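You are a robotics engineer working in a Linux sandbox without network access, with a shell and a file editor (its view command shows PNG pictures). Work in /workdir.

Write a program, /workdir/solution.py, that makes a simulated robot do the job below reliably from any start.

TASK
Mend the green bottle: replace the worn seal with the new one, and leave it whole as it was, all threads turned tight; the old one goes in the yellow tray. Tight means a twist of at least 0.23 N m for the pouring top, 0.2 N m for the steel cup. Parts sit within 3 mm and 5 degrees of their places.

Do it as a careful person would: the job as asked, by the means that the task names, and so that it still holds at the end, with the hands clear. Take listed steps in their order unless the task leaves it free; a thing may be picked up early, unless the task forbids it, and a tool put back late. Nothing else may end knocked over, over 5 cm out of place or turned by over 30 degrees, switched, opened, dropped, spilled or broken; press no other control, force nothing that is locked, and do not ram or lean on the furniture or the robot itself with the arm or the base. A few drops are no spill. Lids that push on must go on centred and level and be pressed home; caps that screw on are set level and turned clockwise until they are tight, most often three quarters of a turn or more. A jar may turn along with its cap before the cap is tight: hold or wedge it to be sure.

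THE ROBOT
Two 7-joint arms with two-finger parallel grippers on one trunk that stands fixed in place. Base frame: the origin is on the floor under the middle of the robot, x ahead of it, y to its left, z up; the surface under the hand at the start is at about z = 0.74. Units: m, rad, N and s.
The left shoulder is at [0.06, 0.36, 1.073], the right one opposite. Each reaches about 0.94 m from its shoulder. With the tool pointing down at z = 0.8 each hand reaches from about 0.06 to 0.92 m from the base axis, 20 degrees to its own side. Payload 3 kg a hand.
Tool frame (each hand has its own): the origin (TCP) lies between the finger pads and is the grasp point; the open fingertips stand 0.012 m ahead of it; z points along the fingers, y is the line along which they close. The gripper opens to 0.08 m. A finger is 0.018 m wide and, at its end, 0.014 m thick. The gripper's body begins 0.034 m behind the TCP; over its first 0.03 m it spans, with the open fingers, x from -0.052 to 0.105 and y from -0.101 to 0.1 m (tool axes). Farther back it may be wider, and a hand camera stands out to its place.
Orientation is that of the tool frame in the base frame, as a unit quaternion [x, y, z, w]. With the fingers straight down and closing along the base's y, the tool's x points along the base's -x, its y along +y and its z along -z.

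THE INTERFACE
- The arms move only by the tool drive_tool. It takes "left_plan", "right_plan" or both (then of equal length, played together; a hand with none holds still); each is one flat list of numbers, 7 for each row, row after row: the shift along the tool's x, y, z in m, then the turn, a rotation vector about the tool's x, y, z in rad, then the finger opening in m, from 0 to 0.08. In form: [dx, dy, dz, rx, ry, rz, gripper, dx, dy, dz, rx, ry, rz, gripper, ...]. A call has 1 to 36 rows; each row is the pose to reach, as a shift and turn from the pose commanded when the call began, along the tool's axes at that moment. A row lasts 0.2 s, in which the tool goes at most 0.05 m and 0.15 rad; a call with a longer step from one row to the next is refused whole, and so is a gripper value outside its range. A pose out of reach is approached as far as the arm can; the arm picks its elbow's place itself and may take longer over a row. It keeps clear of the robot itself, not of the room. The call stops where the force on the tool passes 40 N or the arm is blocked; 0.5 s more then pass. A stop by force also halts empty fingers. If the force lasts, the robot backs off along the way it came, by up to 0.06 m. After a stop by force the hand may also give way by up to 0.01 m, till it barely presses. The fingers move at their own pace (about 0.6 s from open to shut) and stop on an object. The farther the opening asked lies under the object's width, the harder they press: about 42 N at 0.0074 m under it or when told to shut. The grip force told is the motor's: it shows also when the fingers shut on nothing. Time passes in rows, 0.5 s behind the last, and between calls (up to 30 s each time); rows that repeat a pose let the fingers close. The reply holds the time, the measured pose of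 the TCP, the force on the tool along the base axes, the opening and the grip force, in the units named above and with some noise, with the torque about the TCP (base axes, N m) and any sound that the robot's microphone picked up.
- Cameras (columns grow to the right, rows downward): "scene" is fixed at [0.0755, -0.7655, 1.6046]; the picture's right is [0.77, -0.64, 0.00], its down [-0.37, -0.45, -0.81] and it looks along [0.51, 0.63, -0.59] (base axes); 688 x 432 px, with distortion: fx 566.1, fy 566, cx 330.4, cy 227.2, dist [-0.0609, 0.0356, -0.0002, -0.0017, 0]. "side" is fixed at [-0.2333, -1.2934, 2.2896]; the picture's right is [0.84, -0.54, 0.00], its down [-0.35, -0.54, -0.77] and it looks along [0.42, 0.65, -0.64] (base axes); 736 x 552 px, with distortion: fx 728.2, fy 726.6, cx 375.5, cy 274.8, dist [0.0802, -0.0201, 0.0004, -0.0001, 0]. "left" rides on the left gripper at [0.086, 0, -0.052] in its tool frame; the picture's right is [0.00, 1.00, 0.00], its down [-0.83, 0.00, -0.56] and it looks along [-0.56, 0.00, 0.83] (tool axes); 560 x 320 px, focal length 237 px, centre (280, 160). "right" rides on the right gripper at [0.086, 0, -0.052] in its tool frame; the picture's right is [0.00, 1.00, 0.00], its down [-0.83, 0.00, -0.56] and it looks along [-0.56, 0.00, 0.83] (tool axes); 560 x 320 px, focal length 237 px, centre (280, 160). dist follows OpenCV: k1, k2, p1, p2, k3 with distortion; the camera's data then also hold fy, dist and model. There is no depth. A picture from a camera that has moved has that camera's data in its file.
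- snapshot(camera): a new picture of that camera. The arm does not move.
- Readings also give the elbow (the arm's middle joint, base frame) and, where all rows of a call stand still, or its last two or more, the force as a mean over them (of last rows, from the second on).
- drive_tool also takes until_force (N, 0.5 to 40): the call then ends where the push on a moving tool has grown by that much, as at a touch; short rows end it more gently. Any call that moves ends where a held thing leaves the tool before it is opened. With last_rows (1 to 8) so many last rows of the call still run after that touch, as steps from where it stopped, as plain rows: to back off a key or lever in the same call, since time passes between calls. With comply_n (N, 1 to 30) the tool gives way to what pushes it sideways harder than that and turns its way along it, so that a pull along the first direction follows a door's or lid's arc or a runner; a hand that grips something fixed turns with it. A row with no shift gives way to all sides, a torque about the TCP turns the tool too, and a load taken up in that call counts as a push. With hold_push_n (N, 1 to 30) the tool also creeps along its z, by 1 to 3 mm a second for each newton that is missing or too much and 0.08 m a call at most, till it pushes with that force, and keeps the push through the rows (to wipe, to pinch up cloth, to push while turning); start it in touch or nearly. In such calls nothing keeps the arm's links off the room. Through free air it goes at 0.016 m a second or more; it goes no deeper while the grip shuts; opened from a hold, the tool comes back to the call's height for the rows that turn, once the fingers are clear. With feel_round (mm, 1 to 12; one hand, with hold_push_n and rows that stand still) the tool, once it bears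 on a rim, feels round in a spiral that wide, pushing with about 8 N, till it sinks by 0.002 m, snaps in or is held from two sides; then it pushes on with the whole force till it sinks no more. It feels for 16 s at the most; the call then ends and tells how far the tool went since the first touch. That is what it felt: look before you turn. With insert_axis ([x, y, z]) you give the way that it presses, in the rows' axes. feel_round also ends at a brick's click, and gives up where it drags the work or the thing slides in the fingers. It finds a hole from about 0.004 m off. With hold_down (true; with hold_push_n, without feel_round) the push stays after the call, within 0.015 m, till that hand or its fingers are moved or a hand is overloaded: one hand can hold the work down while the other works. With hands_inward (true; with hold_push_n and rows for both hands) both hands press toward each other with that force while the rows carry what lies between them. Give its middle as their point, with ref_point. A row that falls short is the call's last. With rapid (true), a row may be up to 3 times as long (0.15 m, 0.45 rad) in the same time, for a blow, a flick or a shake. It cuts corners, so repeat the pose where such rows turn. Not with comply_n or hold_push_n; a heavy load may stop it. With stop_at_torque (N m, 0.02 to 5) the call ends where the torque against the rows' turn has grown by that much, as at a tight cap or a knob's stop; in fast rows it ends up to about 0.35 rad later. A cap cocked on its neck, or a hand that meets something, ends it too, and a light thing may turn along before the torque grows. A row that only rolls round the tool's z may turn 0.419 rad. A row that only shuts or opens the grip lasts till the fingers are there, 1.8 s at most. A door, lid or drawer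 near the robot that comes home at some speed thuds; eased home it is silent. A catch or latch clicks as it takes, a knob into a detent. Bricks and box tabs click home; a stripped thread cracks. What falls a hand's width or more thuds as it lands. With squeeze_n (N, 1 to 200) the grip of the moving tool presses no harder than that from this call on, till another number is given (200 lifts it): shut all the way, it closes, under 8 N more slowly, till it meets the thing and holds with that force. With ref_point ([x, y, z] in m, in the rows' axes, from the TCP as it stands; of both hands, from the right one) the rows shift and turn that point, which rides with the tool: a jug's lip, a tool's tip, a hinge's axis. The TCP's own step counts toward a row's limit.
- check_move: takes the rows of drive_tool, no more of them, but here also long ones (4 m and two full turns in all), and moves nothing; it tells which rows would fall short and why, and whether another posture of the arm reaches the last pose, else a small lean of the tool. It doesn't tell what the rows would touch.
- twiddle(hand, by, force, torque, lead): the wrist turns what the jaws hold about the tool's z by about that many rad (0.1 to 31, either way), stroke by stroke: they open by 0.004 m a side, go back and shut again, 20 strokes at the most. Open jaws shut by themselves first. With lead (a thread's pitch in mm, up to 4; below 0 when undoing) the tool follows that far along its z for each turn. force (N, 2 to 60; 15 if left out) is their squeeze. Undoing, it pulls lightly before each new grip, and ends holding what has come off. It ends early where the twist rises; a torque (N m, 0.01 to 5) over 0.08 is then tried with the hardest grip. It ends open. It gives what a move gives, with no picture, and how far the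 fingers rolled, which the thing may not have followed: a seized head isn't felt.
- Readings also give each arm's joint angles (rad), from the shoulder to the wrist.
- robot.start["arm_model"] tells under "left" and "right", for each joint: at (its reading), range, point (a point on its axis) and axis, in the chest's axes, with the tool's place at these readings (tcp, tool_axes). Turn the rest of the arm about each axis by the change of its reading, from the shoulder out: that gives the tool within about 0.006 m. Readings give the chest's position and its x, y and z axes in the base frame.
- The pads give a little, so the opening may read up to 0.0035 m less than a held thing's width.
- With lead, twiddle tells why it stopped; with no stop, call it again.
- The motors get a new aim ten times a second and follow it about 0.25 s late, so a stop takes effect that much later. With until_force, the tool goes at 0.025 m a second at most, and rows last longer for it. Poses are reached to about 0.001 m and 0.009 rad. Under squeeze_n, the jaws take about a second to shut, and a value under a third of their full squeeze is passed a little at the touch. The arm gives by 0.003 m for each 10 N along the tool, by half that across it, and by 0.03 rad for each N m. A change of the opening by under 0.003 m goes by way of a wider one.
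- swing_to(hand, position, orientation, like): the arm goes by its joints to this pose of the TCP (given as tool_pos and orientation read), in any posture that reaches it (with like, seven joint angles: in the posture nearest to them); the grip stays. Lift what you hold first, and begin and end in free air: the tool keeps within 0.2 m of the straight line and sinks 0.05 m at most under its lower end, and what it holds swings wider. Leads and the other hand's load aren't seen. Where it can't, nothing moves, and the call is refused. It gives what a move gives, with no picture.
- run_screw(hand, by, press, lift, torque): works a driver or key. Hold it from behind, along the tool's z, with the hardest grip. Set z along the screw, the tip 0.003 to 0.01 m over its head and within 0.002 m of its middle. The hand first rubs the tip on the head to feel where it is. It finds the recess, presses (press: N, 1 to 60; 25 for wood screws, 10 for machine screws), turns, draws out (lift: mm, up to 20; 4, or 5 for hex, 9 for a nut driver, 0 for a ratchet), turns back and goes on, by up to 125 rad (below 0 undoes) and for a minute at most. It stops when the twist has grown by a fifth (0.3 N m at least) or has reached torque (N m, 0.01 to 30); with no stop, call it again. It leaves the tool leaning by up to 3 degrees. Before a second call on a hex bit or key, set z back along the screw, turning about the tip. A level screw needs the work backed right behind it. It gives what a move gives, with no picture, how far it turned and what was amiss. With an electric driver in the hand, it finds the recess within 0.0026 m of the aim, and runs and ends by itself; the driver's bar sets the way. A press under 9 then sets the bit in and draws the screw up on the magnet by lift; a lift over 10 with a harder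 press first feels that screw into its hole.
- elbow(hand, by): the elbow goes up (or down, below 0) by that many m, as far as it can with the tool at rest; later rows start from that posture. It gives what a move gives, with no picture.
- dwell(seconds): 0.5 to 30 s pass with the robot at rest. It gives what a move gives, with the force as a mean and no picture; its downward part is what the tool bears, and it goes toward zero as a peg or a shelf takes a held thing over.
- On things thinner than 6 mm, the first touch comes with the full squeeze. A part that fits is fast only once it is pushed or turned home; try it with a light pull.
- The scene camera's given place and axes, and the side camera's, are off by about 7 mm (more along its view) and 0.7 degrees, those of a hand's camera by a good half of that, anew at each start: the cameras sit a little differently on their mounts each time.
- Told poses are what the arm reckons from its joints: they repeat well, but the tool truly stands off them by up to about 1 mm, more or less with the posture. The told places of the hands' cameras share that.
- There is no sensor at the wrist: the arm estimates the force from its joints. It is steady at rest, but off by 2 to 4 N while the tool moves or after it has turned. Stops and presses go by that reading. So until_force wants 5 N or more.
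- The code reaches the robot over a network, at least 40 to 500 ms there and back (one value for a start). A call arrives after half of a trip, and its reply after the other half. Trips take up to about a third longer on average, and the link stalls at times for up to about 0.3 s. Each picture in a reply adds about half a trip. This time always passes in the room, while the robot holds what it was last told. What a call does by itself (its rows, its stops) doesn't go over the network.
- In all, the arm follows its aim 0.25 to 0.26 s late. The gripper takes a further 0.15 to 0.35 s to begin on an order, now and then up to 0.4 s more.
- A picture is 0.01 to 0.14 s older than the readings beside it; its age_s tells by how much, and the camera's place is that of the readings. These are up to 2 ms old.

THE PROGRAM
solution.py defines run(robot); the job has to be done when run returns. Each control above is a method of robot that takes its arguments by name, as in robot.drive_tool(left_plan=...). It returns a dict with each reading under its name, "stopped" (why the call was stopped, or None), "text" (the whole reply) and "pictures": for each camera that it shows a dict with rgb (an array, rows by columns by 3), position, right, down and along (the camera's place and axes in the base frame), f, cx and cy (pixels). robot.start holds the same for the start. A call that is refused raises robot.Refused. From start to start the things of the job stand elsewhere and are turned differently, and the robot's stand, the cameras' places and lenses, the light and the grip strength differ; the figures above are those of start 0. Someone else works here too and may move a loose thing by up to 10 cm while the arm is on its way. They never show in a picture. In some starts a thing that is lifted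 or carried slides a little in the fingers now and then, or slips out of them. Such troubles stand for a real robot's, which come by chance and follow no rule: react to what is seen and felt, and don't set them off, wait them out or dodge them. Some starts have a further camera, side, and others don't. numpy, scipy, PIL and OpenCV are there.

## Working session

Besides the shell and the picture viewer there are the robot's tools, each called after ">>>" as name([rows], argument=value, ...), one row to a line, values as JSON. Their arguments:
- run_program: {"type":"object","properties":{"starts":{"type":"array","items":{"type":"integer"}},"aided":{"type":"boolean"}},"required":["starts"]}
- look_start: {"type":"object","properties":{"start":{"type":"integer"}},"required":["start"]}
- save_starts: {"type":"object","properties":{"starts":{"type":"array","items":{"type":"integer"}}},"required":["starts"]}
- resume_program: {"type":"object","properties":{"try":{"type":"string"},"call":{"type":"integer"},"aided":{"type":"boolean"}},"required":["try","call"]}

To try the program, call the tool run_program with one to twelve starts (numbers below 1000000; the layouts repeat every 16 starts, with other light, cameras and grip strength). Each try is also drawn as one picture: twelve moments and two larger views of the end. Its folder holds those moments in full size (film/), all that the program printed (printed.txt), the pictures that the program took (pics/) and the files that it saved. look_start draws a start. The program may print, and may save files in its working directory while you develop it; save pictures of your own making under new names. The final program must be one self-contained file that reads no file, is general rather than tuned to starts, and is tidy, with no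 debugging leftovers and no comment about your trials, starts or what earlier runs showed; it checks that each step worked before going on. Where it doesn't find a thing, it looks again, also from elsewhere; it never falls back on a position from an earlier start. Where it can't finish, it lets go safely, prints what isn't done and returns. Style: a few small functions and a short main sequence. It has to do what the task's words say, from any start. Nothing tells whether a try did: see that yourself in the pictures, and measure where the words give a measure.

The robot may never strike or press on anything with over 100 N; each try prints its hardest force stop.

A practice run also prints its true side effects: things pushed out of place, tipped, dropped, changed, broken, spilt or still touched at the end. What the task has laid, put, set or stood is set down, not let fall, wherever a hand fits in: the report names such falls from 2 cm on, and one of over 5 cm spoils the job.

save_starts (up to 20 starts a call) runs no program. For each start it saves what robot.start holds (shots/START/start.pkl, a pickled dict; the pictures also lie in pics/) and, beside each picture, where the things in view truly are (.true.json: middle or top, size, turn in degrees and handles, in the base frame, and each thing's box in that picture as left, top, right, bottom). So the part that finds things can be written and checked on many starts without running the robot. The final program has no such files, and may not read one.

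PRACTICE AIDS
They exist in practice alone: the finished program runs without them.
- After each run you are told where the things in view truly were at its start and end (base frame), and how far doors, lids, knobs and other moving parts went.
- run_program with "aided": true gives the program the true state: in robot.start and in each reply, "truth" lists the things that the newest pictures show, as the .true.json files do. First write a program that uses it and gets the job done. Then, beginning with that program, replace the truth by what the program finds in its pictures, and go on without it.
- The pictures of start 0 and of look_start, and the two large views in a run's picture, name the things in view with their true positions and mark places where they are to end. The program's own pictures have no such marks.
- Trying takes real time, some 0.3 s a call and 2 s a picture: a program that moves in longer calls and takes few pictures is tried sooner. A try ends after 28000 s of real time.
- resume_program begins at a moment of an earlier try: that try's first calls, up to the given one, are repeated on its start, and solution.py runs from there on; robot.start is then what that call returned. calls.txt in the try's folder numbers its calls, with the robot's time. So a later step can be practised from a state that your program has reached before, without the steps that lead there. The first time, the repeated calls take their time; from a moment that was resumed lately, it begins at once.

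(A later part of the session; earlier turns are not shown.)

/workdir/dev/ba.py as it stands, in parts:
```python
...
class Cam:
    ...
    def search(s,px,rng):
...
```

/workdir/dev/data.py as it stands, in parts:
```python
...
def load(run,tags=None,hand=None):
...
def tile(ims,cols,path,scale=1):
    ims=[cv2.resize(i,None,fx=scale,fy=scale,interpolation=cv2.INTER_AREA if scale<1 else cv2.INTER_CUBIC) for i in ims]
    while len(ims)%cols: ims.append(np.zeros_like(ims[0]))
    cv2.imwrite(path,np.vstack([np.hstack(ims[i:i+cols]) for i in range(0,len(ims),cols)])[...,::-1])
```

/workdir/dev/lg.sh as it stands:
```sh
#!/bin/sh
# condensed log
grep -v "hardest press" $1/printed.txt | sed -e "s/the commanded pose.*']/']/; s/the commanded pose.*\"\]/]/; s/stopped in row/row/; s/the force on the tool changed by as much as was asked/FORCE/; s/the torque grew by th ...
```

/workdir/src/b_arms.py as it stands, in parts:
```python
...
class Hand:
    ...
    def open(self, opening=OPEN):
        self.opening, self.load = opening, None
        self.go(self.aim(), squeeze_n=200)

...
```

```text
truly, at the end (base frame, m): vacuum bottle middle [0.706, 0.01, 0.808], turned -33.0 degrees; new seal middle [0.707, 0.01, 0.86], turned 165.0 degrees; steel cup middle [0.706, 0.01, 0.881], turned 21.0 degrees; worn seal middle [0.624, 0.138, 0.749], turned 53.0 degrees; scrap tray top [0.626, 0.137, 0.744], turned -81.0 degrees; leaflet middle [0.899, -0.149, 0.873], turned -90.0 degrees; yellow tray middle [0.626, 0.137, 0.751], turned -81.0 degrees; seal card middle [0.632, -0.259, 0.743], turned -95.0 degrees; red baby t-shirt middle [0.723, 0.417, 0.76], its own corners (two of the hem, then the upper outer ends) [[0.679, 0.438, 0.741], [0.711, 0.435, 0.742], [0.661, 0.448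, 0.743], [0.754, 0.363, 0.741]], the middle of its top edge [0.73, 0.486, 0.742], 28% lying open
0, 1, -1, -1, 0, 1, 1, 8, 12, 12, 14] wound 735 Tz 0.17 0.73 F [0.7 0.4 0.1] true z 0.8650 yaw 8.0 tilt 0 bottle z 0.7395 yaw -33.0
The pouring top bears a twist of 0.44 N m.
 500.4     measure pouring top [0.7074 0.0101 0.8654] like 0.94 err [0.4 0.1 0.4] tilt 0.0/0
 500.4 STEP put_on ['steel cup'] cpu 19
 505.9     measure pouring top [0.7071 0.0102 0.8652] like 0.94 err [0.1 0.2 0.2] tilt 0.0/0
 505.9     best_grip left steel cup [0.4287 0.2897] cost 0.09 lean,yaw [0.0, -61.0]
 513.9     measure steel cup [0.4285 0.2897 0.7404] like 0.98 err [ 0.5 -0.3  0.9] tilt 0.3/0
 517.6     measure steel cup [0.4291 0.2896 0.74  ] like 0.99 err [ 1.1 -0.4  0.5] tilt 0.1/0
 524.0     grip left steel cup True w 0.0588 f 27.5
 525.7       ++ in hand steel cup [ 0.4  0.1 34.9] tilt 0 at [0.4283 0.2898 0.8144]
 529.5       ++ in hand steel cup [ 0.7 -0.3 45.9] tilt 0 at [0.7085 0.0097 0.9474]
 531.0     see_load steel cup hang 45.0 tilt 0.1 err [ 0.4 -0.2  0.7] tilt 0.1/0
 539.1       >> left ['stopped in row 23 (left hand): FORCE'] F [-0.4  0.8  2.5] p [0.7066 0.0102 0.9067]
 539.1     lower steel cup off [-0.5 -0.1  0.7] F [-0.4  0.8  2.5] true [0.707  0.01   0.8615] tilt 0 to bottle [0. 0.]
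 544.2     screw False wound 110 Tz 0.21 0.60 F [ 1.3  0.9 -1. ] true z 0.8605 yaw -87.0 tilt 0 bottle z 0.7405 yaw -33.0
 554.7     screw False wound 220 Tz 0.15 0.55 F [-0.6  2.5  0.3] true z 0.8595 yaw 162.0 tilt 0 bottle z 0.7405 yaw -33.0
 563.1     screw False wound 330 Tz 0.26 0.64 F [0.6 1.2 1.2] true z 0.8585 yaw 52.0 tilt 0 bottle z 0.7405 yaw -33.0
 571.8     screw False wound 440 Tz 0.37 0.51 F [ 1.2  2.1 -1. ] true z 0.8575 yaw -58.0 tilt 0 bottle z 0.7405 yaw -33.0
 580.0     screw False wound 550 Tz -0.04 0.65 F [-0.8  1.4 -1.1] true z 0.8565 yaw -168.0 tilt 0 bottle z 0.7405 yaw -33.0
 587.9       >> left ['stopped in row 4 (left hand): the torque grew by the amount asked'] F [0.6 1.4 0.6] p [0.7073 0.0101 0.8906]
 587.9     screw True wound 617 Tz 0.42 0.61 F [0.6 1.4 0.6] true z 0.8565 yaw 125.0 tilt 0 bottle z 0.7405 yaw -33.0
 631.7     nip 0.35 [-1, -1, 0, -1, 0, -2, -1, -1, -1, -1, -1, -1, 0, 0, -2, -1, -2, 1, 1, 2, 4, 6, 4, 9, 9, 9, 11, 5] wound 729 Tz 0.24 0.56 F [0.7 1.7 0.7] true z 0.8555 yaw 21.0 tilt 0 bottle z 0.7405 yaw -33.0
The steel cup bears a twist of 0.35 N m.
 637.9     measure steel cup [0.7075 0.011  0.8562] like 0.32 err [0.5 1.  0.7] tilt 0.0/0
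The bottle is mended.
 637.9 STEP stand_clear [] cpu 21
 643.6     slide_bottle [0.7072 0.0114]

start 46: the program ran to its end; ended at 533 s after 325 calls; force stops 0; side effects: none; picture: runs/016_start46/film.png
truly, at the start (base frame, m): vacuum bottle middle [0.751, -0.073, 0.808], turned -109.0 degrees; new seal middle [0.687, -0.234, 0.75], turned -24.0 degrees; steel cup middle [0.751, -0.073, 0.881], turned -109.0 degrees; scrap tray top [0.774, 0.101, 0.744], turned 14.0 degrees; seal card middle [0.736, -0.229, 0.743], turned -97.0 degrees
truly, at the end (base frame, m): vacuum bottle middle [0.749, -0.073, 0.808], turned -108.0 degrees; new seal middle [0.749, -0.074, 0.86], turned -5.0 degrees; steel cup middle [0.749, -0.073, 0.881], turned -73.0 degrees; worn seal middle [0.774, 0.102, 0.749], turned -29.0 degrees; scrap tray top [0.775, 0.101, 0.744], turned 14.0 degrees; seal card middle [0.737, -0.229, 0.743], turned -97.0 degrees; yellow tray middle [0.775, 0.101, 0.751], turned 14.0 degrees; leaflet middle [0.99, -0.001, 0.873], turned -91.0 degrees; yellow baby t-shirt middle [0.823, -0.479, 0.763], its own corners (two of the hem, then the upper outer ends) [[0.879, -0.528, 0.775], [0.727, -0.53, 0.742], [0.809, -0.384, 0.741], [0.898, -0.511, 0.767]], the middle of its top edge [0.89, -0.525, 0.742], 25% lying open
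False wound 661 Tz 0.20 -0.57 F [-4.4  3.2 -0.3] true z 0.8660 yaw 5.0 tilt 0 bottle z 0.7405 yaw -108.0
 417.8     nip 0.55 [2, 2, 2, 3, -1, 2, 4, 4, 4, 2, 2, 2, 2, 0, 4, 11, 15, 10, 11, 16] wound 740 Tz 0.23 -0.62 F [-2.9  2.8 -0.6] true z 0.8650 yaw -62.0 tilt 0 bottle z 0.7405 yaw -108.0
The pouring top bears a twist of 0.55 N m.
 422.5     measure pouring top [ 0.7101 -0.0423  0.8651] like 0.98 err [1.1 0.7 0.1] tilt 0.0/0
 422.5 STEP put_on ['steel cup'] cpu 18
 426.9     measure pouring top [ 0.7101 -0.0422  0.8655] like 0.97 err [1.1 0.8 0.5] tilt 0.0/0
 426.9     best_grip left steel cup [0.4611 0.2291] cost 0.19 lean,yaw [0.0, -53.0]
 433.7     measure steel cup [0.4597 0.2301 0.7399] like 0.95 err [0.7 0.1 0.4] tilt 0.4/0
 436.6     measure steel cup [0.46   0.23   0.7401] like 0.97 err [1.  0.  0.6] tilt 0.5/0
 441.8     grip left steel cup True w 0.0590 f 24.8
 443.1       ++ in hand steel cup [ 0.5 -0.6 33.5] tilt 0 at [0.4598 0.23   0.814 ]
 447.9     see_load steel cup hang 33.3 tilt 0.6 err [1.1 0.7 0.2] tilt 0.6/0
 455.1     lower steel cup off [-0.   0.1  0.6] F [-0.9  1.2  4.4] true [ 0.709  -0.043   0.8615] tilt 0 to bottle [0. 0.]
 459.6     screw False wound 110 Tz 0.18 -0.74 F [-3.1  2.1  3.6] true z 0.8605 yaw 178.0 tilt 0 bottle z 0.7405 yaw -108.0
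 467.1     screw False wound 220 Tz 0.10 -0.70 F [-1.4  1.3 -0.4] true z 0.8595 yaw 68.0 tilt 0 bottle z 0.7405 yaw -108.0
 474.2     screw False wound 331 Tz 0.08 -0.45 F [-3.1  1.2 -0.3] true z 0.8585 yaw -42.0 tilt 0 bottle z 0.7405 yaw -108.0
 481.2     screw False wound 441 Tz 0.01 -0.47 F [-1.1  3.7 -1.4] true z 0.8575 yaw -152.0 tilt 0 bottle z 0.7405 yaw -108.0
 488.0     screw False wound 551 Tz -0.08 -0.49 F [-1.8  3.7  1. ] true z 0.8565 yaw 97.0 tilt 0 bottle z 0.7405 yaw -108.0
 495.1     screw False wound 662 Tz -0.07 -0.38 F [ 0.4  1.2 -2. ] true z 0.8555 yaw -12.0 tilt 0 bottle z 0.7405 yaw -108.0
 516.9     nip 0.66 [3, 4, 3, 3, 4, 3, 4, 4, 4, 7, 7, 10, 11, 11, 12, 9, 20] wound 728 Tz 0.17 -0.45 F [-1.1  2.6 -1.8] true z 0.8555 yaw -73.0 tilt 0 bottle z 0.7405 yaw -108.0
The steel cup bears a twist of 0.66 N m.
 521.1     measure steel cup [ 0.7106 -0.0419  0.8562] like 0.35 err [1.6 1.1 0.7] tilt 0.0/0
The bottle is mended.
 521.1 STEP stand_clear [] cpu 20
 528.5       ** moved new seal [0.709, -0.044, 0.86] -> [0.749, -0.074, 0.86] tilt 0
 528.5       ** moved steel cup [0.709, -0.043, 0.881] -> [0.749, -0.074, 0.881] tilt 0
 528.5     slide_bottle [ 0.7504 -0.0726]

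start 34: the program ran to its end; ended at 594 s after 445 calls; force stops 0; side effects: none; picture: runs/016_start34/film.png
truly, at the start (base frame, m): vacuum bottle middle [0.717, 0.1, 0.808], turned -154.0 degrees; new seal middle [0.841, 0.011, 0.745], turned 128.0 degrees; steel cup middle [0.717, 0.1, 0.881], turned -154.0 degrees; scrap tray top [0.813, 0.246, 0.744], turned -79.0 degrees; seal card middle [0.727, -0.122, 0.743], turned -104.0 degrees
truly, at the end (base frame, m): vacuum bottle middle [0.715, 0.1, 0.808], turned -162.0 degrees; new seal middle [0.715, 0.101, 0.86], turned -17.0 degrees; steel cup middle [0.715, 0.1, 0.881], turned -90.0 degrees; worn seal middle [0.811, 0.245, 0.749], turned -86.0 degrees; scrap tray top [0.814, 0.246, 0.744], turned -79.0 degrees; seal card middle [0.727, -0.122, 0.743], turned -104.0 degrees; yellow tray middle [0.814, 0.246, 0.751], turned -79.0 degrees; leaflet middle [1.007, 0.083, 0.873], turned -90.0 degrees
rip left steel cup [0.5497 0.269 ] cost 0.11 lean,yaw [0.0, -61.0]
 432.6     measure steel cup [0.5495 0.2696 0.7397] like 0.98 err [-1.5 -0.4  0.2] tilt 0.7/0
 435.6     measure steel cup [0.55   0.2696 0.7397] like 0.99 err [-1.  -0.4  0.2] tilt 0.7/0
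 441.3     grip left steel cup True w 0.0588 f 24.0
 442.4       ++ in hand steel cup [-0.3  0.1 34. ] tilt 0 at [0.5497 0.2684 0.8135]
 446.4     see_load steel cup hang 34.3 tilt 1.4 err [-1.2 -0.7 -1. ] tilt 1.4/1
 453.2     lower steel cup off [-0.   0.2 -0.3] F [-2.4  0.5  3.3] true [0.715  0.1    0.8615] tilt 0 to bottle [0. 0.]
 458.8     screw False wound 109 Tz 0.28 0.46 F [ 1.1 -0.1  2.4] true z 0.8605 yaw 163.0 tilt 0 bottle z 0.7405 yaw -162.0
 464.6       >> left ['stopped in row 3 (left hand): the torque grew by the amount asked'] F [-1.   0.6  0.2] p [0.7145 0.099  0.8936]
 464.6     screw True wound 162 Tz 0.51 0.70 F [-1.   0.6  0.2] true z 0.8595 yaw 110.0 tilt 0 bottle z 0.7405 yaw -161.0
 493.8     nip 0.07 [-2, 0, -2, -2, -2, 0, 0, 0, -2, 0, 0, -1, -3, -1, 0, 2, 1, 1, 0, -3, -1, -1, -1, 1, -1, -1, 0, 1] wound 274 Tz 0.61 0.54 F [-2.5  0.4 -1.5] true z 0.8585 yaw -2.0 tilt 0 bottle z 0.7395 yaw -162.0
 499.0       >> left ['stopped in row 4 (left hand): the torque grew by the amount asked'] F [ 1.3 -0.9  0.2] p [0.7148 0.0998 0.8932]
 499.0     screw True wound 353 Tz 0.45 0.74 F [ 1.3 -0.9  0.2] true z 0.8585 yaw -81.0 tilt 0 bottle z 0.7405 yaw -162.0
 528.2     nip 0.10 [3, 2, 3, 3, 3, 3, 3, 2, 3, 0, 3, 0, 2, 3, 1, 2, 3, 3, 3, 2, 3, 2, 3, 3, 2, 1, 3, 3] wound 465 Tz 0.47 0.53 F [ 0.5 -0.9  0. ] true z 0.8575 yaw 167.0 tilt 0 bottle z 0.7395 yaw -162.0
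 533.7       >> left ['stopped in row 5 (left hand): the torque grew by the amount asked'] F [0.3 1.2 1.2] p [0.7147 0.0995 0.893 ]
 533.7     screw True wound 552 Tz 0.31 0.48 F [0.3 1.2 1.2] true z 0.8565 yaw 80.0 tilt 0 bottle z 0.7405 yaw -162.0
 563.2     nip 0.13 [3, 1, 1, 1, 2, 1, 3, 2, 2, 2, 1, 3, 0, 3, 3, 2, 2, 2, 2, 2, 3, 3, 2, 4, 2, 3, 1, 2] wound 664 Tz 0.55 0.30 F [0.4 1.5 1.9] true z 0.8555 yaw -32.0 tilt 0 bottle z 0.7395 yaw -162.0
 581.4     nip 0.60 [1, 1, 1, 1, 1, 1, 0, 1, 3, 5, 7, 8, 9, 11, 18] wound 723 Tz 0.21 0.53 F [0.4 0.2 0.6] true z 0.8555 yaw -90.0 tilt 0 bottle z 0.7405 yaw -162.0
The steel cup bears a twist of 0.60 N m.
 585.0     measure steel cup [0.7146 0.1    0.855 ] like 0.37 err [-0.4 -1.  -0.5] tilt 0.0/0
The bottle is mended.
 585.0 STEP stand_clear [] cpu 20
 589.4     slide_bottle [0.7158 0.1024]
```

```bash
cd /workdir && cat > dev/ev.sh <<'EOF'
#!/bin/sh
# unusual events
for d in "$@"; do echo "== $d"; grep -h "Trying\|leant\|left the tool\|since the first touch\|Not done\|bears\|thud\|sound\|crack\|Traceback\|Error" $d/printed.txt | sed 's/  */ /g' | cut -c1-150 | uniq; done
EOF
chmod +x dev/ev.sh; dev/ev.sh runs/016_*; for d in runs/016_*; do echo $d $(grep -h "measure steel cup" $d/printed.txt | grep " 0.85[0-9]* *\]" | sed 's/.*like //; s/ err.*//'); done
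```

```text
== runs/016_start33
The pouring top bears a twist of 0.43 N m.
The steel cup bears a twist of 0.59 N m.
== runs/016_start34
The pouring top bears a twist of 0.47 N m.
The steel cup bears a twist of 0.60 N m.
== runs/016_start35
The pouring top bears a twist of 0.57 N m.
The steel cup bears a twist of 0.53 N m.
== runs/016_start38
The pouring top bears a twist of 0.49 N m.
The steel cup bears a twist of 0.54 N m.
== runs/016_start39
The pouring top bears a twist of 0.47 N m.
The steel cup bears a twist of 0.54 N m.
Trying again: the steel cup isn't seen in its place.
 637.0 >> left ['stopped in row 3 (left hand): the held thing left the tool'] F [ 1.4 0.5 -0.7] p [0.4396 0.2199 0.8141]
Trying again: the left hand was stopped: stopped in row 3 (left hand): the held thing left the tool; the commanded pose is now the measured one.
The steel cup bears a twist of 0.85 N m.
== runs/016_start40
Trying again: the new seal lies 0.014 m from where it was.
 79.3 >> right ['heard: thud', 'stopped in row 5 (right hand): the held thing left the tool'] F [ 0. -2.6 -0.9] p [0.4395 0.2307 0.8118]
Trying again: the right hand was stopped: stopped in row 5 (right hand): the held thing left the tool; the commanded pose is now the measured one.
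The pouring top bears a twist of 0.63 N m.
The steel cup bears a twist of 0.45 N m.
== runs/016_start41
 296.9 >> left ['the left tool went since the first touch: [0.0001, 0.0012, -0.0201]', 'stopped in row 2 (left hand): it sank and bears again, or is h
The pouring top bears a twist of 0.40 N m.
The steel cup bears a twist of 0.67 N m.
== runs/016_start42
 143.1 >> left ['stopped in row 14 (left hand): the held thing left the tool'] F [-1.2 -0.5 -2.8] p [0.5914 0.0665 0.932 ]
 315.9 >> left ['the left tool went since the first touch: [-0.0002, 0.0016, -0.0013]'] F [-0.8 -1. 6.8] p [0.5924 0.069 0.8696]
The pouring top bears a twist of 0.61 N m.
Trying again: the steel cup lies 0.063 m from where it was.
 495.9 >> left ['the left tool went since the first touch: [0.0009, -0.0009, -0.0016]'] F [-0.6 1.7 7.3] p [0.593 0.0651 0.8959]
The steel cup bears a twist of 0.64 N m.
== runs/016_start43
The pouring top bears a twist of 0.59 N m.
The steel cup bears a twist of 0.69 N m.
== runs/016_start44
The pouring top bears a twist of 0.68 N m.
The steel cup bears a twist of 0.54 N m.
== runs/016_start45
The pouring top bears a twist of 0.44 N m.
The steel cup bears a twist of 0.35 N m.
== runs/016_start46
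The pouring top bears a twist of 0.55 N m.
The steel cup bears a twist of 0.66 N m.
runs/016_start33 0.38 0.36
runs/016_start34 0.36 0.37
runs/016_start35 0.37 0.36
runs/016_start38 0.34 0.35
runs/016_start39 0.23 0.22 0.22 0.24
runs/016_start40 0.36 0.33
runs/016_start41 0.38 0.37
runs/016_start42 0.38 0.34
runs/016_start43 0.39 0.37
runs/016_start44 0.35 0.35
runs/016_start45 0.33 0.32
runs/016_start46 0.36 0.35
```

```bash
cd /workdir && for s in 42 43; do echo "=== $s"; dev/lg.sh runs/016_start$s | grep -v "FORCE\|find_tray\|see_load" | grep "bottle \[\|in hand bottle\|Trying\|STEP\|nip\|moved\|neck\|top \[ 0.[56].*0.86\|lower" | cut -c1-150 | sed 's/nip \([0-9.]*\) \[.*\] wound/nip \1 wound/'; done
```

```text
=== 42
 0.0 STEP survey [] cpu 1
 29.0 spot bottle [0.59 0.065] score 0.70 err [-1. -2. 0.5] tilt 0.0/0
 29.0 STEP lay_aside ['new seal'] cpu 8
 62.8 lower new seal off [-0.3 0. -0.3] F [0.7 0.8 0.4] true [0.44 0.23 0.74] tilt 0 to bottle [-151. 163.]
 66.7 STEP lay_aside ['steel cup'] cpu 11
 80.5 measure bottle [0.5899 0.0694 0.74 ] like 0.76 err [-1.1 2.4 0.5] tilt 0.0/0
 83.6 measure bottle [0.5924 0.0679 0.74 ] like 0.67 err [1.4 0.9 0.5] tilt 0.0/0
 87.2 slide_bottle [0.5924 0.0679]
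 153.0 ** moved steel cup [0.592, 0.067, 0.887] -> [0.587, 0.074, 0.889] tilt 5
 156.4 ** moved steel cup [0.587, 0.074, 0.889] -> [0.584, 0.075, 0.927] tilt 7
 164.6 lower steel cup off [-0.2 -0.2 1.8] F [1.8 0.2 1.3] true [0.439 0.343 0.7425] tilt 4 to bottle [-152. 278.]
 168.2 STEP lay_aside ['pouring top'] cpu 13
 218.5 ** moved pouring top [0.591, 0.073, 0.886] -> [0.595, 0.07, 0.887] tilt 4
 228.1 ** moved pouring top [0.592, 0.072, 0.89] -> [0.592, 0.073, 0.918] tilt 9
 235.2 lower pouring top off [ 0. -0.5 3.8] F [-0.2 -0.5 0.2] true [0.541 0.293 0.744] tilt 9 to bottle [-50. 228.]
 236.4 ** moved pouring top [0.541, 0.293, 0.759] -> [0.54, 0.298, 0.755] tilt 0
 238.8 STEP discard ['worn seal'] cpu 14
 244.8 measure neck [0.5913 0.069 0.855 ] like 1.00 err [ 0.3 4. -1.5] tilt 0.0/5
 254.2 ** moved worn seal [0.592, 0.069, 0.862] -> [0.591, 0.069, 0.9] tilt 4
 266.8 lower worn seal off [ 0.1 -0.8 0.3] F [ 0.5 -1.1 0.7] true [0.662 0.198 0.744] tilt 1 to bottle [ 71. 133.]
 270.4 STEP put_on ['new seal'] cpu 16
 276.1 measure neck [0.5917 0.0689 0.855 ] like 1.00 err [ 0.7 3.9 -1.5] tilt 0.0/4
 297.7 lower new seal off [ 0.5 0. 20.3] F [-0.3 0.6 0.5] true [0.592 0.069 0.875] tilt 1 to bottle [1. 4.]
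 320.2 measure neck [0.592 0.0679 0.855 ] like 1.00 err [ 1. 2.9 -1.5] tilt 0.0/4
 320.2 STEP put_on ['pouring top'] cpu 17
 323.7 measure neck [0.5918 0.0677 0.855 ] like 1.00 err [ 0.8 2.7 -1.5] tilt 0.0/4
 346.1 lower pouring top off [ 0.2 -0.5 1.7] F [-0.3 -0.4 1.5] true [0.592 0.068 0.874] tilt 0 to bottle [1. 4.]
 412.9 nip 0.11 wound 773 Tz -0.04 -0.02 F [ 2.4 1.2 -0.2] true z
 431.6 nip 0.61 wound 844 Tz 0.05 0.07 F [ 2.1 1.5 -0.3] true z 0.8660 yaw -178.0 tilt 4 bott
 435.6 STEP put_on ['steel cup'] cpu 20
 444.1 ** moved steel cup [0.439, 0.345, 0.765] -> [0.435, 0.37, 0.766] tilt 0
 445.2 ** moved steel cup [0.435, 0.37, 0.766] -> [0.43, 0.405, 0.765] tilt 0
Trying again: the steel cup lies 0.063 m from where it was.
 478.6 lower steel cup off [-0.4 -0.8 2.7] F [-0.6 -2.1 2.2] true [0.592 0.067 0.8635] tilt 1 to bottle [1. 3.]
 550.5 nip 0.64 wound 715 Tz 0.15 -0.05 F [1.2 0.6 0. ] true z 0.8565 yaw -63.0 tilt 3 bottle z 0.7415 ya
 554.2 STEP stand_clear [] cpu 23
 559.1 slide_bottle [0.5924 0.0679]
 560.4 ** moved vacuum bottle [0.591, 0.063, 0.81] -> [0.6, 0.06, 0.81] tilt 3
 560.4 ** moved new seal [0.592, 0.066, 0.861] -> [0.602, 0.063, 0.861] tilt 3
 560.4 ** moved steel cup [0.592, 0.067, 0.882] -> [0.602, 0.063, 0.882] tilt 3
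 561.9 ** moved vacuum bottle [0.6, 0.06, 0.81] -> [0.597, 0.052, 0.808] tilt 0
 561.9 ** moved new seal [0.602, 0.063, 0.861] -> [0.597, 0.052, 0.86] tilt 0
 561.9 ** moved steel cup [0.602, 0.063, 0.882] -> [0.597, 0.052, 0.881] tilt 0
=== 43
 0.0 STEP survey [] cpu 1
 39.2 spot bottle [ 0.645 -0.07 ] score 0.74 err [1. 1. 0.5] tilt 0.0/0
 39.2 STEP lay_aside ['new seal'] cpu 8
 80.9 lower new seal off [ 0.3 0.3 -1.3] F [-1.8 -2.7 4.8] true [0.44 0.12 0.74] tilt 0 to bottle [-204. 191.]
 86.5 STEP lay_aside ['steel cup'] cpu 11
 104.2 measure bottle [ 0.6444 -0.0674 0.74 ] like 0.75 err [0.4 3.6 0.5] tilt 0.0/0
 108.4 measure bottle [ 0.6435 -0.0689 0.74 ] like 0.69 err [-0.5 2.1 0.5] tilt 0.0/0
 113.3 slide_bottle [ 0.6435 -0.0689]
 181.6 ** moved steel cup [0.643, -0.068, 0.887] -> [0.643, -0.068, 0.927] tilt 0
 192.2 lower steel cup off [ 1. -0.5 -0.2] F [ 0.5 -0.5 -1.3] true [0.441 0.229 0.7405] tilt 0 to bottle [-202. 298.]
 196.8 STEP lay_aside ['pouring top'] cpu 13
 204.6 measure pouring top [ 0.642 -0.0686 0.8642] like 0.80 err [-1. -0.6 -0.8] tilt 0.0/0
 267.1 ** moved pouring top [0.642, -0.068, 0.886] -> [0.642, -0.068, 0.926] tilt 1
 277.2 lower pouring top off [-0.3 -0.1 -0.3] F [ 0.3 -0.3 -0.1] true [0.39 0.02 0.74] tilt 0 to bottle [-253. 89.]
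 282.3 STEP discard ['worn seal'] cpu 14
 289.4 measure neck [ 0.6429 -0.0687 0.855 ] like 1.00 err [-0.1 0.3 -0.5] tilt 0.0/0
 301.4 ** moved worn seal [0.643, -0.069, 0.861] -> [0.643, -0.069, 0.901] tilt 0
 315.9 lower worn seal off [ 0.9 0.2 -0.5] F [-2.5 1. 5.1] true [0.694 0.124 0.744] tilt 0 to bottle [ 51. 193.]
 321.3 STEP put_on ['new seal'] cpu 16
 328.5 measure neck [ 0.6428 -0.0681 0.855 ] like 1.00 err [-0.2 0.9 -0.5] tilt 0.0/0
 359.7 lower new seal off [ 0.6 -0.5 0. ] F [-1. 0.8 1.2] true [ 0.643 -0.069 0.855] tilt 0 to bottle [0. 0.]
 364.6 measure neck [ 0.6425 -0.0694 0.855 ] like 1.00 err [-0.5 -0.4 -0.5] tilt 0.0/0
 364.6 STEP put_on ['pouring top'] cpu 17
 369.6 measure neck [ 0.6424 -0.0695 0.855 ] like 1.00 err [-0.6 -0.5 -0.5] tilt 0.0/0
 398.2 lower pouring top off [-0.1 0.2 -0.5] F [-0.3 1.3 3.4] true [ 0.642 -0.069 0.871] tilt 0 to bottle [-1. 0.]
 470.0 nip 0.59 wound 740 Tz -0.06 0.53 F [-1.3 0.2 2.5] true z 0.8650 yaw -40.0 
 475.2 measure pouring top [ 0.6425 -0.0683 0.8642] like 0.91 err [-0.5 -0.3 -0.8] tilt 0.0/0
 475.2 STEP put_on ['steel cup'] cpu 20
 480.5 measure pouring top [ 0.6426 -0.0682 0.8639] like 0.92 err [-0.4 -0.2 -1.1] tilt 0.0/0
 512.9 lower steel cup off [-0.1 0.4 0.2] F [-1.5 2.1 5.1] true [ 0.643 -0.068 0.8615] tilt 0 to bottle [0. 0.]
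 585.5 nip 0.69 wound 735 Tz -0.18 0.52 F [-0.6 1.1 1.2] true z 0.8555 yaw -53.0 tilt 0 b
 590.5 STEP stand_clear [] cpu 22
 597.5 ** moved steel cup [0.644, -0.065, 0.881] -> [0.644, -0.07, 0.881] tilt 0
 597.5 ++ in hand bottle [-59.1 -0.1 11.5] tilt 0 at [ 0.6414 -0.0759 0.8004]
 597.5 slide_bottle [ 0.6435 -0.0689]
```

```bash
cd /workdir && dev/lg.sh runs/016_start42 | awk '$1>84 && $1<240' | cut -c1-165; echo; dev/lg.sh runs/016_start42 | awk '$1>345 && $1<432' | cut -c1-165;  echo ==== 40; dev/lg.sh runs/016_start40 | awk '$1>29 && $1<150 || /Trying/' | grep -v "screw" | cut -c1-165
```

```text
 87.2 grip right bottle True w 0.0594 f 40.6
 87.2 slide_bottle [0.5924 0.0679]
 93.3 measure steel cup [0.5915 0.0668 0.8553] like 0.38 err [-0.5 -0.2 -0.2] tilt 0.0/0
 102.0 screw False wound 610 Tz -0.07 -0.04 F [-1.3 -0.7 -1.1] true z 0.8565 yaw -12.0 tilt 0 bottle z 0.7405 yaw -123.0
 108.2 screw False wound 500 Tz -0.10 -0.12 F [-0.2 0. -0.3] true z 0.8575 yaw 98.0 tilt 0 bottle z 0.7405 yaw -123.0
 114.4 screw False wound 389 Tz -0.09 0.04 F [ 1.3 -1.8 -0.4] true z 0.8585 yaw -152.0 tilt 0 bottle z 0.7405 yaw -123.0
 121.1 screw False wound 279 Tz 0.04 0.05 F [ 0.2 1.4 -0.5] true z 0.8585 yaw -42.0 tilt 0 bottle z 0.7405 yaw -123.0
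 127.2 screw False wound 169 Tz -0.11 -0.09 F [ 0.9 -0.2 -0.1] true z 0.8595 yaw 68.0 tilt 0 bottle z 0.7405 yaw -123.0
 133.4 screw False wound 59 Tz -0.09 0.14 F [ 0.5 -0.9 -0.7] true z 0.8605 yaw 178.0 tilt 0 bottle z 0.7405 yaw -123.0
 139.8 screw False wound -51 Tz -0.12 0.13 F [0.9 0. 0.5] true z 0.8615 yaw -72.0 tilt 0 bottle z 0.7405 yaw -123.0
 143.1 >> left ['row 14 (left hand): the held thing left the tool'] F [-1.2 -0.5 -2.8] p [0.5914 0.0665 0.932 ]
 153.0 ** moved steel cup [0.592, 0.067, 0.887] -> [0.587, 0.074, 0.889] tilt 5
 153.0 screw False wound -160 Tz -1.05 1.03 F [ 6.8 -2.5 -2.3] true z 0.8635 yaw -54.0 tilt 5 bottle z 0.7425 yaw -106.0
 156.4 ** moved steel cup [0.587, 0.074, 0.889] -> [0.584, 0.075, 0.927] tilt 7
 156.4 best_grip left steel cup [0.44 0.34] cost 0.17 lean,yaw [0.0, -53.0]
 159.5 ++ in hand steel cup [11.2 0.9 34.4] tilt 7 at [0.4401 0.3407 0.8039]
 160.6 see_load steel cup hang 34.2 tilt 6.9 err [ 0.6 -2.8 -0.7] tilt 6.9/7
 164.6 ++ in hand steel cup [11.1 0.3 33.5] tilt 4 at [0.4455 0.3341 0.776 ]
 164.6 >> left ['row 8 (left hand): FORCE'] F [1.8 0.2 1.3] p [0.4455 0.3341 0.776 ]
 164.6 lower steel cup off [-0.2 -0.2 1.8] F [1.8 0.2 1.3] true [0.439 0.343 0.7425] tilt 4 to bottle [-152. 278.]
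 168.2 measure steel cup [0.4404 0.3437 0.739 ] like 0.95 err [ 1.4 -1.3 -0.5] tilt 1.9/0
 168.2 STEP lay_aside ['pouring top'] cpu 13
 174.2 measure pouring top [0.5912 0.0733 0.8696] like 0.84 err [-0.8 3.3 2.6] tilt 0.0/4
 184.0 screw False wound 610 Tz -0.27 0.08 F [-1.8 -4.4 2.2] true z 0.8670 yaw 2.0 tilt 4 bottle z 0.7415 yaw -108.0
 190.8 screw False wound 499 Tz -0.18 0.03 F [-2.7 -4.1 2.2] true z 0.8680 yaw 112.0 tilt 4 bottle z 0.7415 yaw -109.0
 197.5 screw False wound 390 Tz -0.36 0.08 F [-4.6 -3.6 2.4] true z 0.8690 yaw -139.0 tilt 4 bottle z 0.7415 yaw -109.0
 204.1 screw False wound 279 Tz -0.23 0.05 F [-7. -3.8 4.6] true z 0.8700 yaw -29.0 tilt 4 bottle z 0.7415 yaw -109.0
 211.3 screw False wound 170 Tz -0.26 0.11 F [-7.1 -4.1 3.9] true z 0.8710 yaw 79.0 tilt 4 bottle z 0.7415 yaw -109.0
 218.5 ** moved pouring top [0.591, 0.073, 0.886] -> [0.595, 0.07, 0.887] tilt 4
 218.5 screw False wound 60 Tz -0.03 0.08 F [-7.8 -4. 5.2] true z 0.8720 yaw -171.0 tilt 4 bottle z 0.7415 yaw -109.0
 224.7 screw False wound -50 Tz -0.18 0.03 F [-2. -2.3 3.4] true z 0.8750 yaw -59.0 tilt 5 bottle z 0.7415 yaw -109.0
 228.1 ** moved pouring top [0.592, 0.072, 0.89] -> [0.592, 0.073, 0.918] tilt 9
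 228.1 best_grip left pouring top [0.54 0.29] cost 0.38 lean,yaw [-0.0, -73.0]
 230.7 ++ in hand pouring top [ 0.3 0.2 28.2] tilt 10 at [0.5391 0.2896 0.7892]
 231.8 see_load pouring top hang 28.4 tilt 10.0 err [-0.6 -2.5 -0.4] tilt 10.0/10
 235.2 >> left ['row 6 (left hand): FORCE'] F [-0.2 -0.5 0.2] p [0.5405 0.2926 0.7722]
 235.2 lower pouring top off [ 0. -0.5 3.8] F [-0.2 -0.5 0.2] true [0.541 0.293 0.744] tilt 9 to bottle [-50. 228.]
 236.4 ** moved pouring top [0.541, 0.293, 0.759] -> [0.54, 0.298, 0.755] tilt 0
 238.8 measure pouring top [0.5396 0.2973 0.7401] like 0.91 err [-0.4 -0.7 0.1] tilt 1.2/0
 238.8 STEP discard ['worn seal'] cpu 14

 346.1 >> left ['row 9 (left hand): FORCE'] F [-0.3 -0.4 1.5] p [0.5919 0.0671 0.8926]
 346.1 lower pouring top off [ 0.2 -0.5 1.7] F [-0.3 -0.4 1.5] true [0.592 0.068 0.874] tilt 0 to bottle [1. 4.]
 350.1 screw False wound 110 Tz 0.04 -0.05 F [0.1 0.3 3.6] true z 0.8730 yaw -169.0 tilt 0 bottle z 0.7415 yaw -109.0
 356.2 screw False wound 220 Tz 0.13 0.13 F [1. 0.2 0.1] true z 0.8710 yaw 81.0 tilt 3 bottle z 0.7415 yaw -109.0
 362.5 screw False wound 331 Tz 0.23 -0.09 F [ 2. -0.4 0.3] true z 0.8700 yaw -28.0 tilt 3 bottle z 0.7415 yaw -109.0
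 368.7 screw False wound 441 Tz -0.02 -0.04 F [ 4.1 -0.3 1.3] true z 0.8700 yaw -138.0 tilt 3 bottle z 0.7415 yaw -108.0
 376.1 screw False wound 551 Tz 0.28 0.01 F [1.6 0.1 1.2] true z 0.8690 yaw 112.0 tilt 3 bottle z 0.7415 yaw -108.0
 384.2 screw False wound 661 Tz 0.13 -0.14 F [ 2.4 -0.2 4.3] true z 0.8680 yaw 2.0 tilt 3 bottle z 0.7415 yaw -109.0
 412.9 nip 0.11 [3, 4, 3, 1, 3, 1, 1, 2, 1, 1, 1, 3, 3, 2, 4, 4, 1, 3, 3, 3, 3, 3, 3, 3, 3, 3, 3, 3] wound 773 Tz -0.04 -0.02 F [ 2.4 1.2 -0.2] true z 0.8670 yaw -11
 431.6 nip 0.61 [1, 2, 2, 1, 2, 2, 2, 0, 3, 2, 2, 1, 2, 2, 5, 8, 13, 18] wound 844 Tz 0.05 0.07 F [ 2.1 1.5 -0.3] true z 0.8660 yaw -178.0 tilt 4 bottle z 0.7415 yaw
==== 40
 31.8 spot bottle [0.77 0.065] score 0.69 err [0. 1. 0.5] tilt 0.0/0
 31.8 spot new seal [ 0.795 -0.21 ] score 0.43 err [ 7. -12. -6.] tilt 0.0/0
 31.8 find_tray [0.767 0.191] true [0.771, 0.193, 0.744]
 31.8 STEP lay_aside ['new seal'] cpu 8
 40.1 best_grip left new seal [ 0.795 -0.21 ] cost inf lean,yaw None
 40.1 best_grip right new seal [ 0.795 -0.21 ] cost 0.34 lean,yaw [0.0, 17.0]
 46.1 measure new seal [ 0.7888 -0.1971 0.746 ] like 0.78 err [ 0.8 0.9 -0. ] tilt 1.3/0
Trying again: the new seal lies 0.014 m from where it was.
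 55.8 best_grip left new seal [ 0.7888 -0.1971] cost inf lean,yaw None
 55.8 best_grip right new seal [ 0.7888 -0.1971] cost 0.33 lean,yaw [0.0, 18.0]
 62.1 measure new seal [ 0.7887 -0.1972 0.7457] like 0.78 err [ 0.7 0.8 -0.3] tilt 1.4/0
 65.1 measure new seal [ 0.7884 -0.1975 0.7464] like 0.86 err [0.4 0.5 0.4] tilt 1.2/0
 70.8 grip right new seal True w 0.0510 f 27.5
 72.2 ++ in hand new seal [-0.5 -0.3 14.2] tilt 0 at [ 0.7885 -0.1978 0.8002]
 72.2 best_grip right new seal [0.44 0.23] cost 0.30 lean,yaw [-0.0, 167.0]
 77.6 ++ in hand new seal [ 0.4 0.6 20.8] tilt 0 at [0.4588 0.2107 0.9628]
 79.3 ++ in hand new seal [-0.3 -4.5 71.8] tilt 0 at [0.4395 0.2307 0.8118]
 79.3 >> right ['heard: thud', 'row 5 (right hand): the held thing left the tool'] F [ 0. -2.6 -0.9] p [0.4395 0.2307 0.8118]
Trying again: the right hand was stopped: row 5 (right hand): the held thing left the tool; the commanded pose is now the measured one.
 94.2 spot new seal [0.44 0.23] score 0.49 err [ 0. -5. 0.] tilt 0.0/0
 94.2 find_tray None true [0.771, 0.193, 0.744]
 103.5 best_grip left new seal [0.44 0.23] cost 0.27 lean,yaw [0.0, -24.0]
 103.5 best_grip right new seal [0.44 0.23] cost 0.38 lean,yaw [0.0, 62.0]
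 108.9 measure new seal [0.4411 0.2351 0.7398] like 0.72 err [ 1.1 0.1 -0.2] tilt 1.1/0
 111.4 measure new seal [0.4404 0.2358 0.7403] like 0.81 err [0.4 0.8 0.3] tilt 0.6/0
 116.5 grip left new seal True w 0.0516 f 27.3
 117.7 ++ in hand new seal [ 0.5 -0.2 13.8] tilt 1 at [0.4406 0.236 0.7938]
 117.7 best_grip left new seal [0.44 0.23] cost 0.30 lean,yaw [0.0, -99.0]
 123.2 see_load new seal hang 12.8 tilt 0.8 err [1.4 0.7 0.8] tilt 0.8/1
 127.2 >> left ['row 8 (left hand): FORCE'] F [ 0.2 -0.2 -0.1] p [0.4403 0.229 0.7535]
 127.2 lower new seal off [ 0.5 -0.2 0.7] F [ 0.2 -0.2 -0.1] true [0.44 0.229 0.74 ] tilt 1 to bottle [-330. 165.]
 131.1 measure new seal [0.4403 0.2285 0.7395] like 0.69 err [ 0.3 -0.5 -0.5] tilt 1.8/0
 131.1 STEP lay_aside ['steel cup'] cpu 13
 136.0 choose_azimuth 69 (bearing 31)
 147.1 measure bottle [0.7726 0.0672 0.74 ] like 0.73 err [2.6 3.2 0.5] tilt 0.0/0
```

```bash
cd /workdir && python - <<'EOF'
import json,glob
from PIL import Image
m=json.load(open('runs/016_start39/meta.json')); P=sorted(glob.glob('runs/016_start39/pics/*.png'))
print(len(m),len(P),P[:6])
idx=[i for i,a in enumerate(m) if 'sight_bottle' in a['tag']]
print([(i,round(m[i]['t'])) for i in idx])
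EOF
grep -n "in hand" runs/016_start*/printed.txt | sed 's/  */ /g' | awk '{print $1,$2,$0}' | grep -v bottle | python3 -c "
import sys,re
last={}
for l in sys.stdin:
    m=re.search(r'start(\d+).*?: ?([\d.]+) \+\+ in hand (\w+ \w+) \[ ?(\S+) +(\S+) +(\S+?) ?\] tilt (\S+) at (.*)',l)
    if not m: continue
    s,t,n,x,y,z,ti,p=m.groups(); nom={'new seal':14,'worn seal':14,'pouring top':19,'steel cup':34}[n]
    if abs(float(z)-nom)>2.5 or float(ti)>2: print(s,t,n,x,y,z,ti,p)
"
```

```text
51 55 ['runs/016_start39/pics/000_left.png', 'runs/016_start39/pics/000_right.png', 'runs/016_start39/pics/000_scene.png', 'runs/016_start39/pics/000_side.png', 'runs/016_start39/pics/006_left.png', 'runs/016_start39/pics/009_left.png']
[(12, 106), (15, 184), (18, 260), (22, 297), (26, 331), (27, 335), (31, 433), (32, 437), (36, 536), (37, 542), (40, 620), (46, 667), (50, 768)]
39 637.0 steel cup -0.4 0.5 74.6 0 [0.4396 0.2199 0.8141]
40 77.6 new seal 0.4 0.6 20.8 0 [0.4588 0.2107 0.9628]
40 79.3 new seal -0.3 -4.5 71.8 0 [0.4395 0.2307 0.8118]
40 349.8 new seal -1.2 0.2 17.4 1 [0.7622 0.0622 0.9094]
42 159.5 steel cup 11.2 0.9 34.4 7 [0.4401 0.3407 0.8039]
42 164.6 steel cup 11.1 0.3 33.5 4 [0.4455 0.3341 0.776 ]
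42 230.7 pouring top 0.3 0.2 28.2 10 [0.5391 0.2896 0.7892]
42 257.4 worn seal -0.6 0.7 13.2 4 [0.663 0.198 0.9602]
42 315.9 new seal 0.2 0.5 12.6 4 [0.5924 0.069 0.8696]
45 324.4 worn seal 0.2 -0. 19.3 0 [0.6251 0.1379 0.7883]
45 529.5 steel cup 0.7 -0.3 45.9 0 [0.7085 0.0097 0.9474]
46 57.6 new seal -0.5 0.5 12.9 12 [ 0.6873 -0.2347 0.7979]
46 271.1 worn seal -0.2 -0.6 19.4 0 [0.7712 0.1027 0.9594]
```

```bash
cd /workdir && cat dev/data.py && python - <<'EOF'
import sys; sys.path[:0]=['dev']
from data import *
ims=[]
for run,tag,k in (('runs/016_start39','sight_bottle',8),('runs/016_start41','sight_bottle',-1),('runs/016_start40','survey',4),('runs/016_start40','survey',7)):
    d=load(run,[tag]); ims.append(d[k]['pic']['rgb'])
tile(ims,2,'/tmp/z.png')
EOF
```

```text
import json,os,glob,cv2,numpy as np
from scipy.spatial.transform import Rotation as Rot
np.set_printoptions(precision=4,suppress=True,linewidth=170)
def pic(path):
    d=json.load(open(path[:-4]+'.json')); d['rgb']=cv2.imread(path)[...,::-1].copy(); d['path']=path; return d
def load(run,tags=None,hand=None):
    m=json.load(open(run+'/meta.json')); fs=sorted(f for f in glob.glob(run+'/pics/*.png') if not os.path.basename(f).startswith('000'))
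    assert len(m)==len(fs),(run,len(m),len(fs))
    out=[]
    for a,f in zip(m,fs):
        if (tags is None or any(a['tag'].startswith(t) for t in tags)) and hand in(None,a['hand']):
            a['pic']=pic(f); a['p']=np.array(a['p']); a['R']=Rot.from_quat(a['q']); out.append(a)
            if not os.environ.get('TOLD'):
                k=np.radians(34.2); A=np.array([[0,1,0],[-np.cos(k),0,-np.sin(k)],[-np.sin(k),0,np.cos(k)]])@a['R'].as_matrix().T
                a['pic'].update(position=a['p']+a['R'].apply([0.0863,0,-0.0522]),right=A[0],down=A[1],along=A[2])
    return out
def start_pic(run,hand): return pic(run+'/pics/000_%s.png'%hand)
def tile(ims,cols,path,scale=1):
    ims=[cv2.resize(i,None,fx=scale,fy=scale,interpolation=cv2.INTER_AREA if scale<1 else cv2.INTER_CUBIC) for i in ims]
    while len(ims)%cols: ims.append(np.zeros_like(ims[0]))
    cv2.imwrite(path,np.vstack([np.hstack(ims[i:i+cols]) for i in range(0,len(ims),cols)])[...,::-1])Traceback (most recent call last):
  File "<stdin>", line 5, in <module>
IndexError: list index out of range
```

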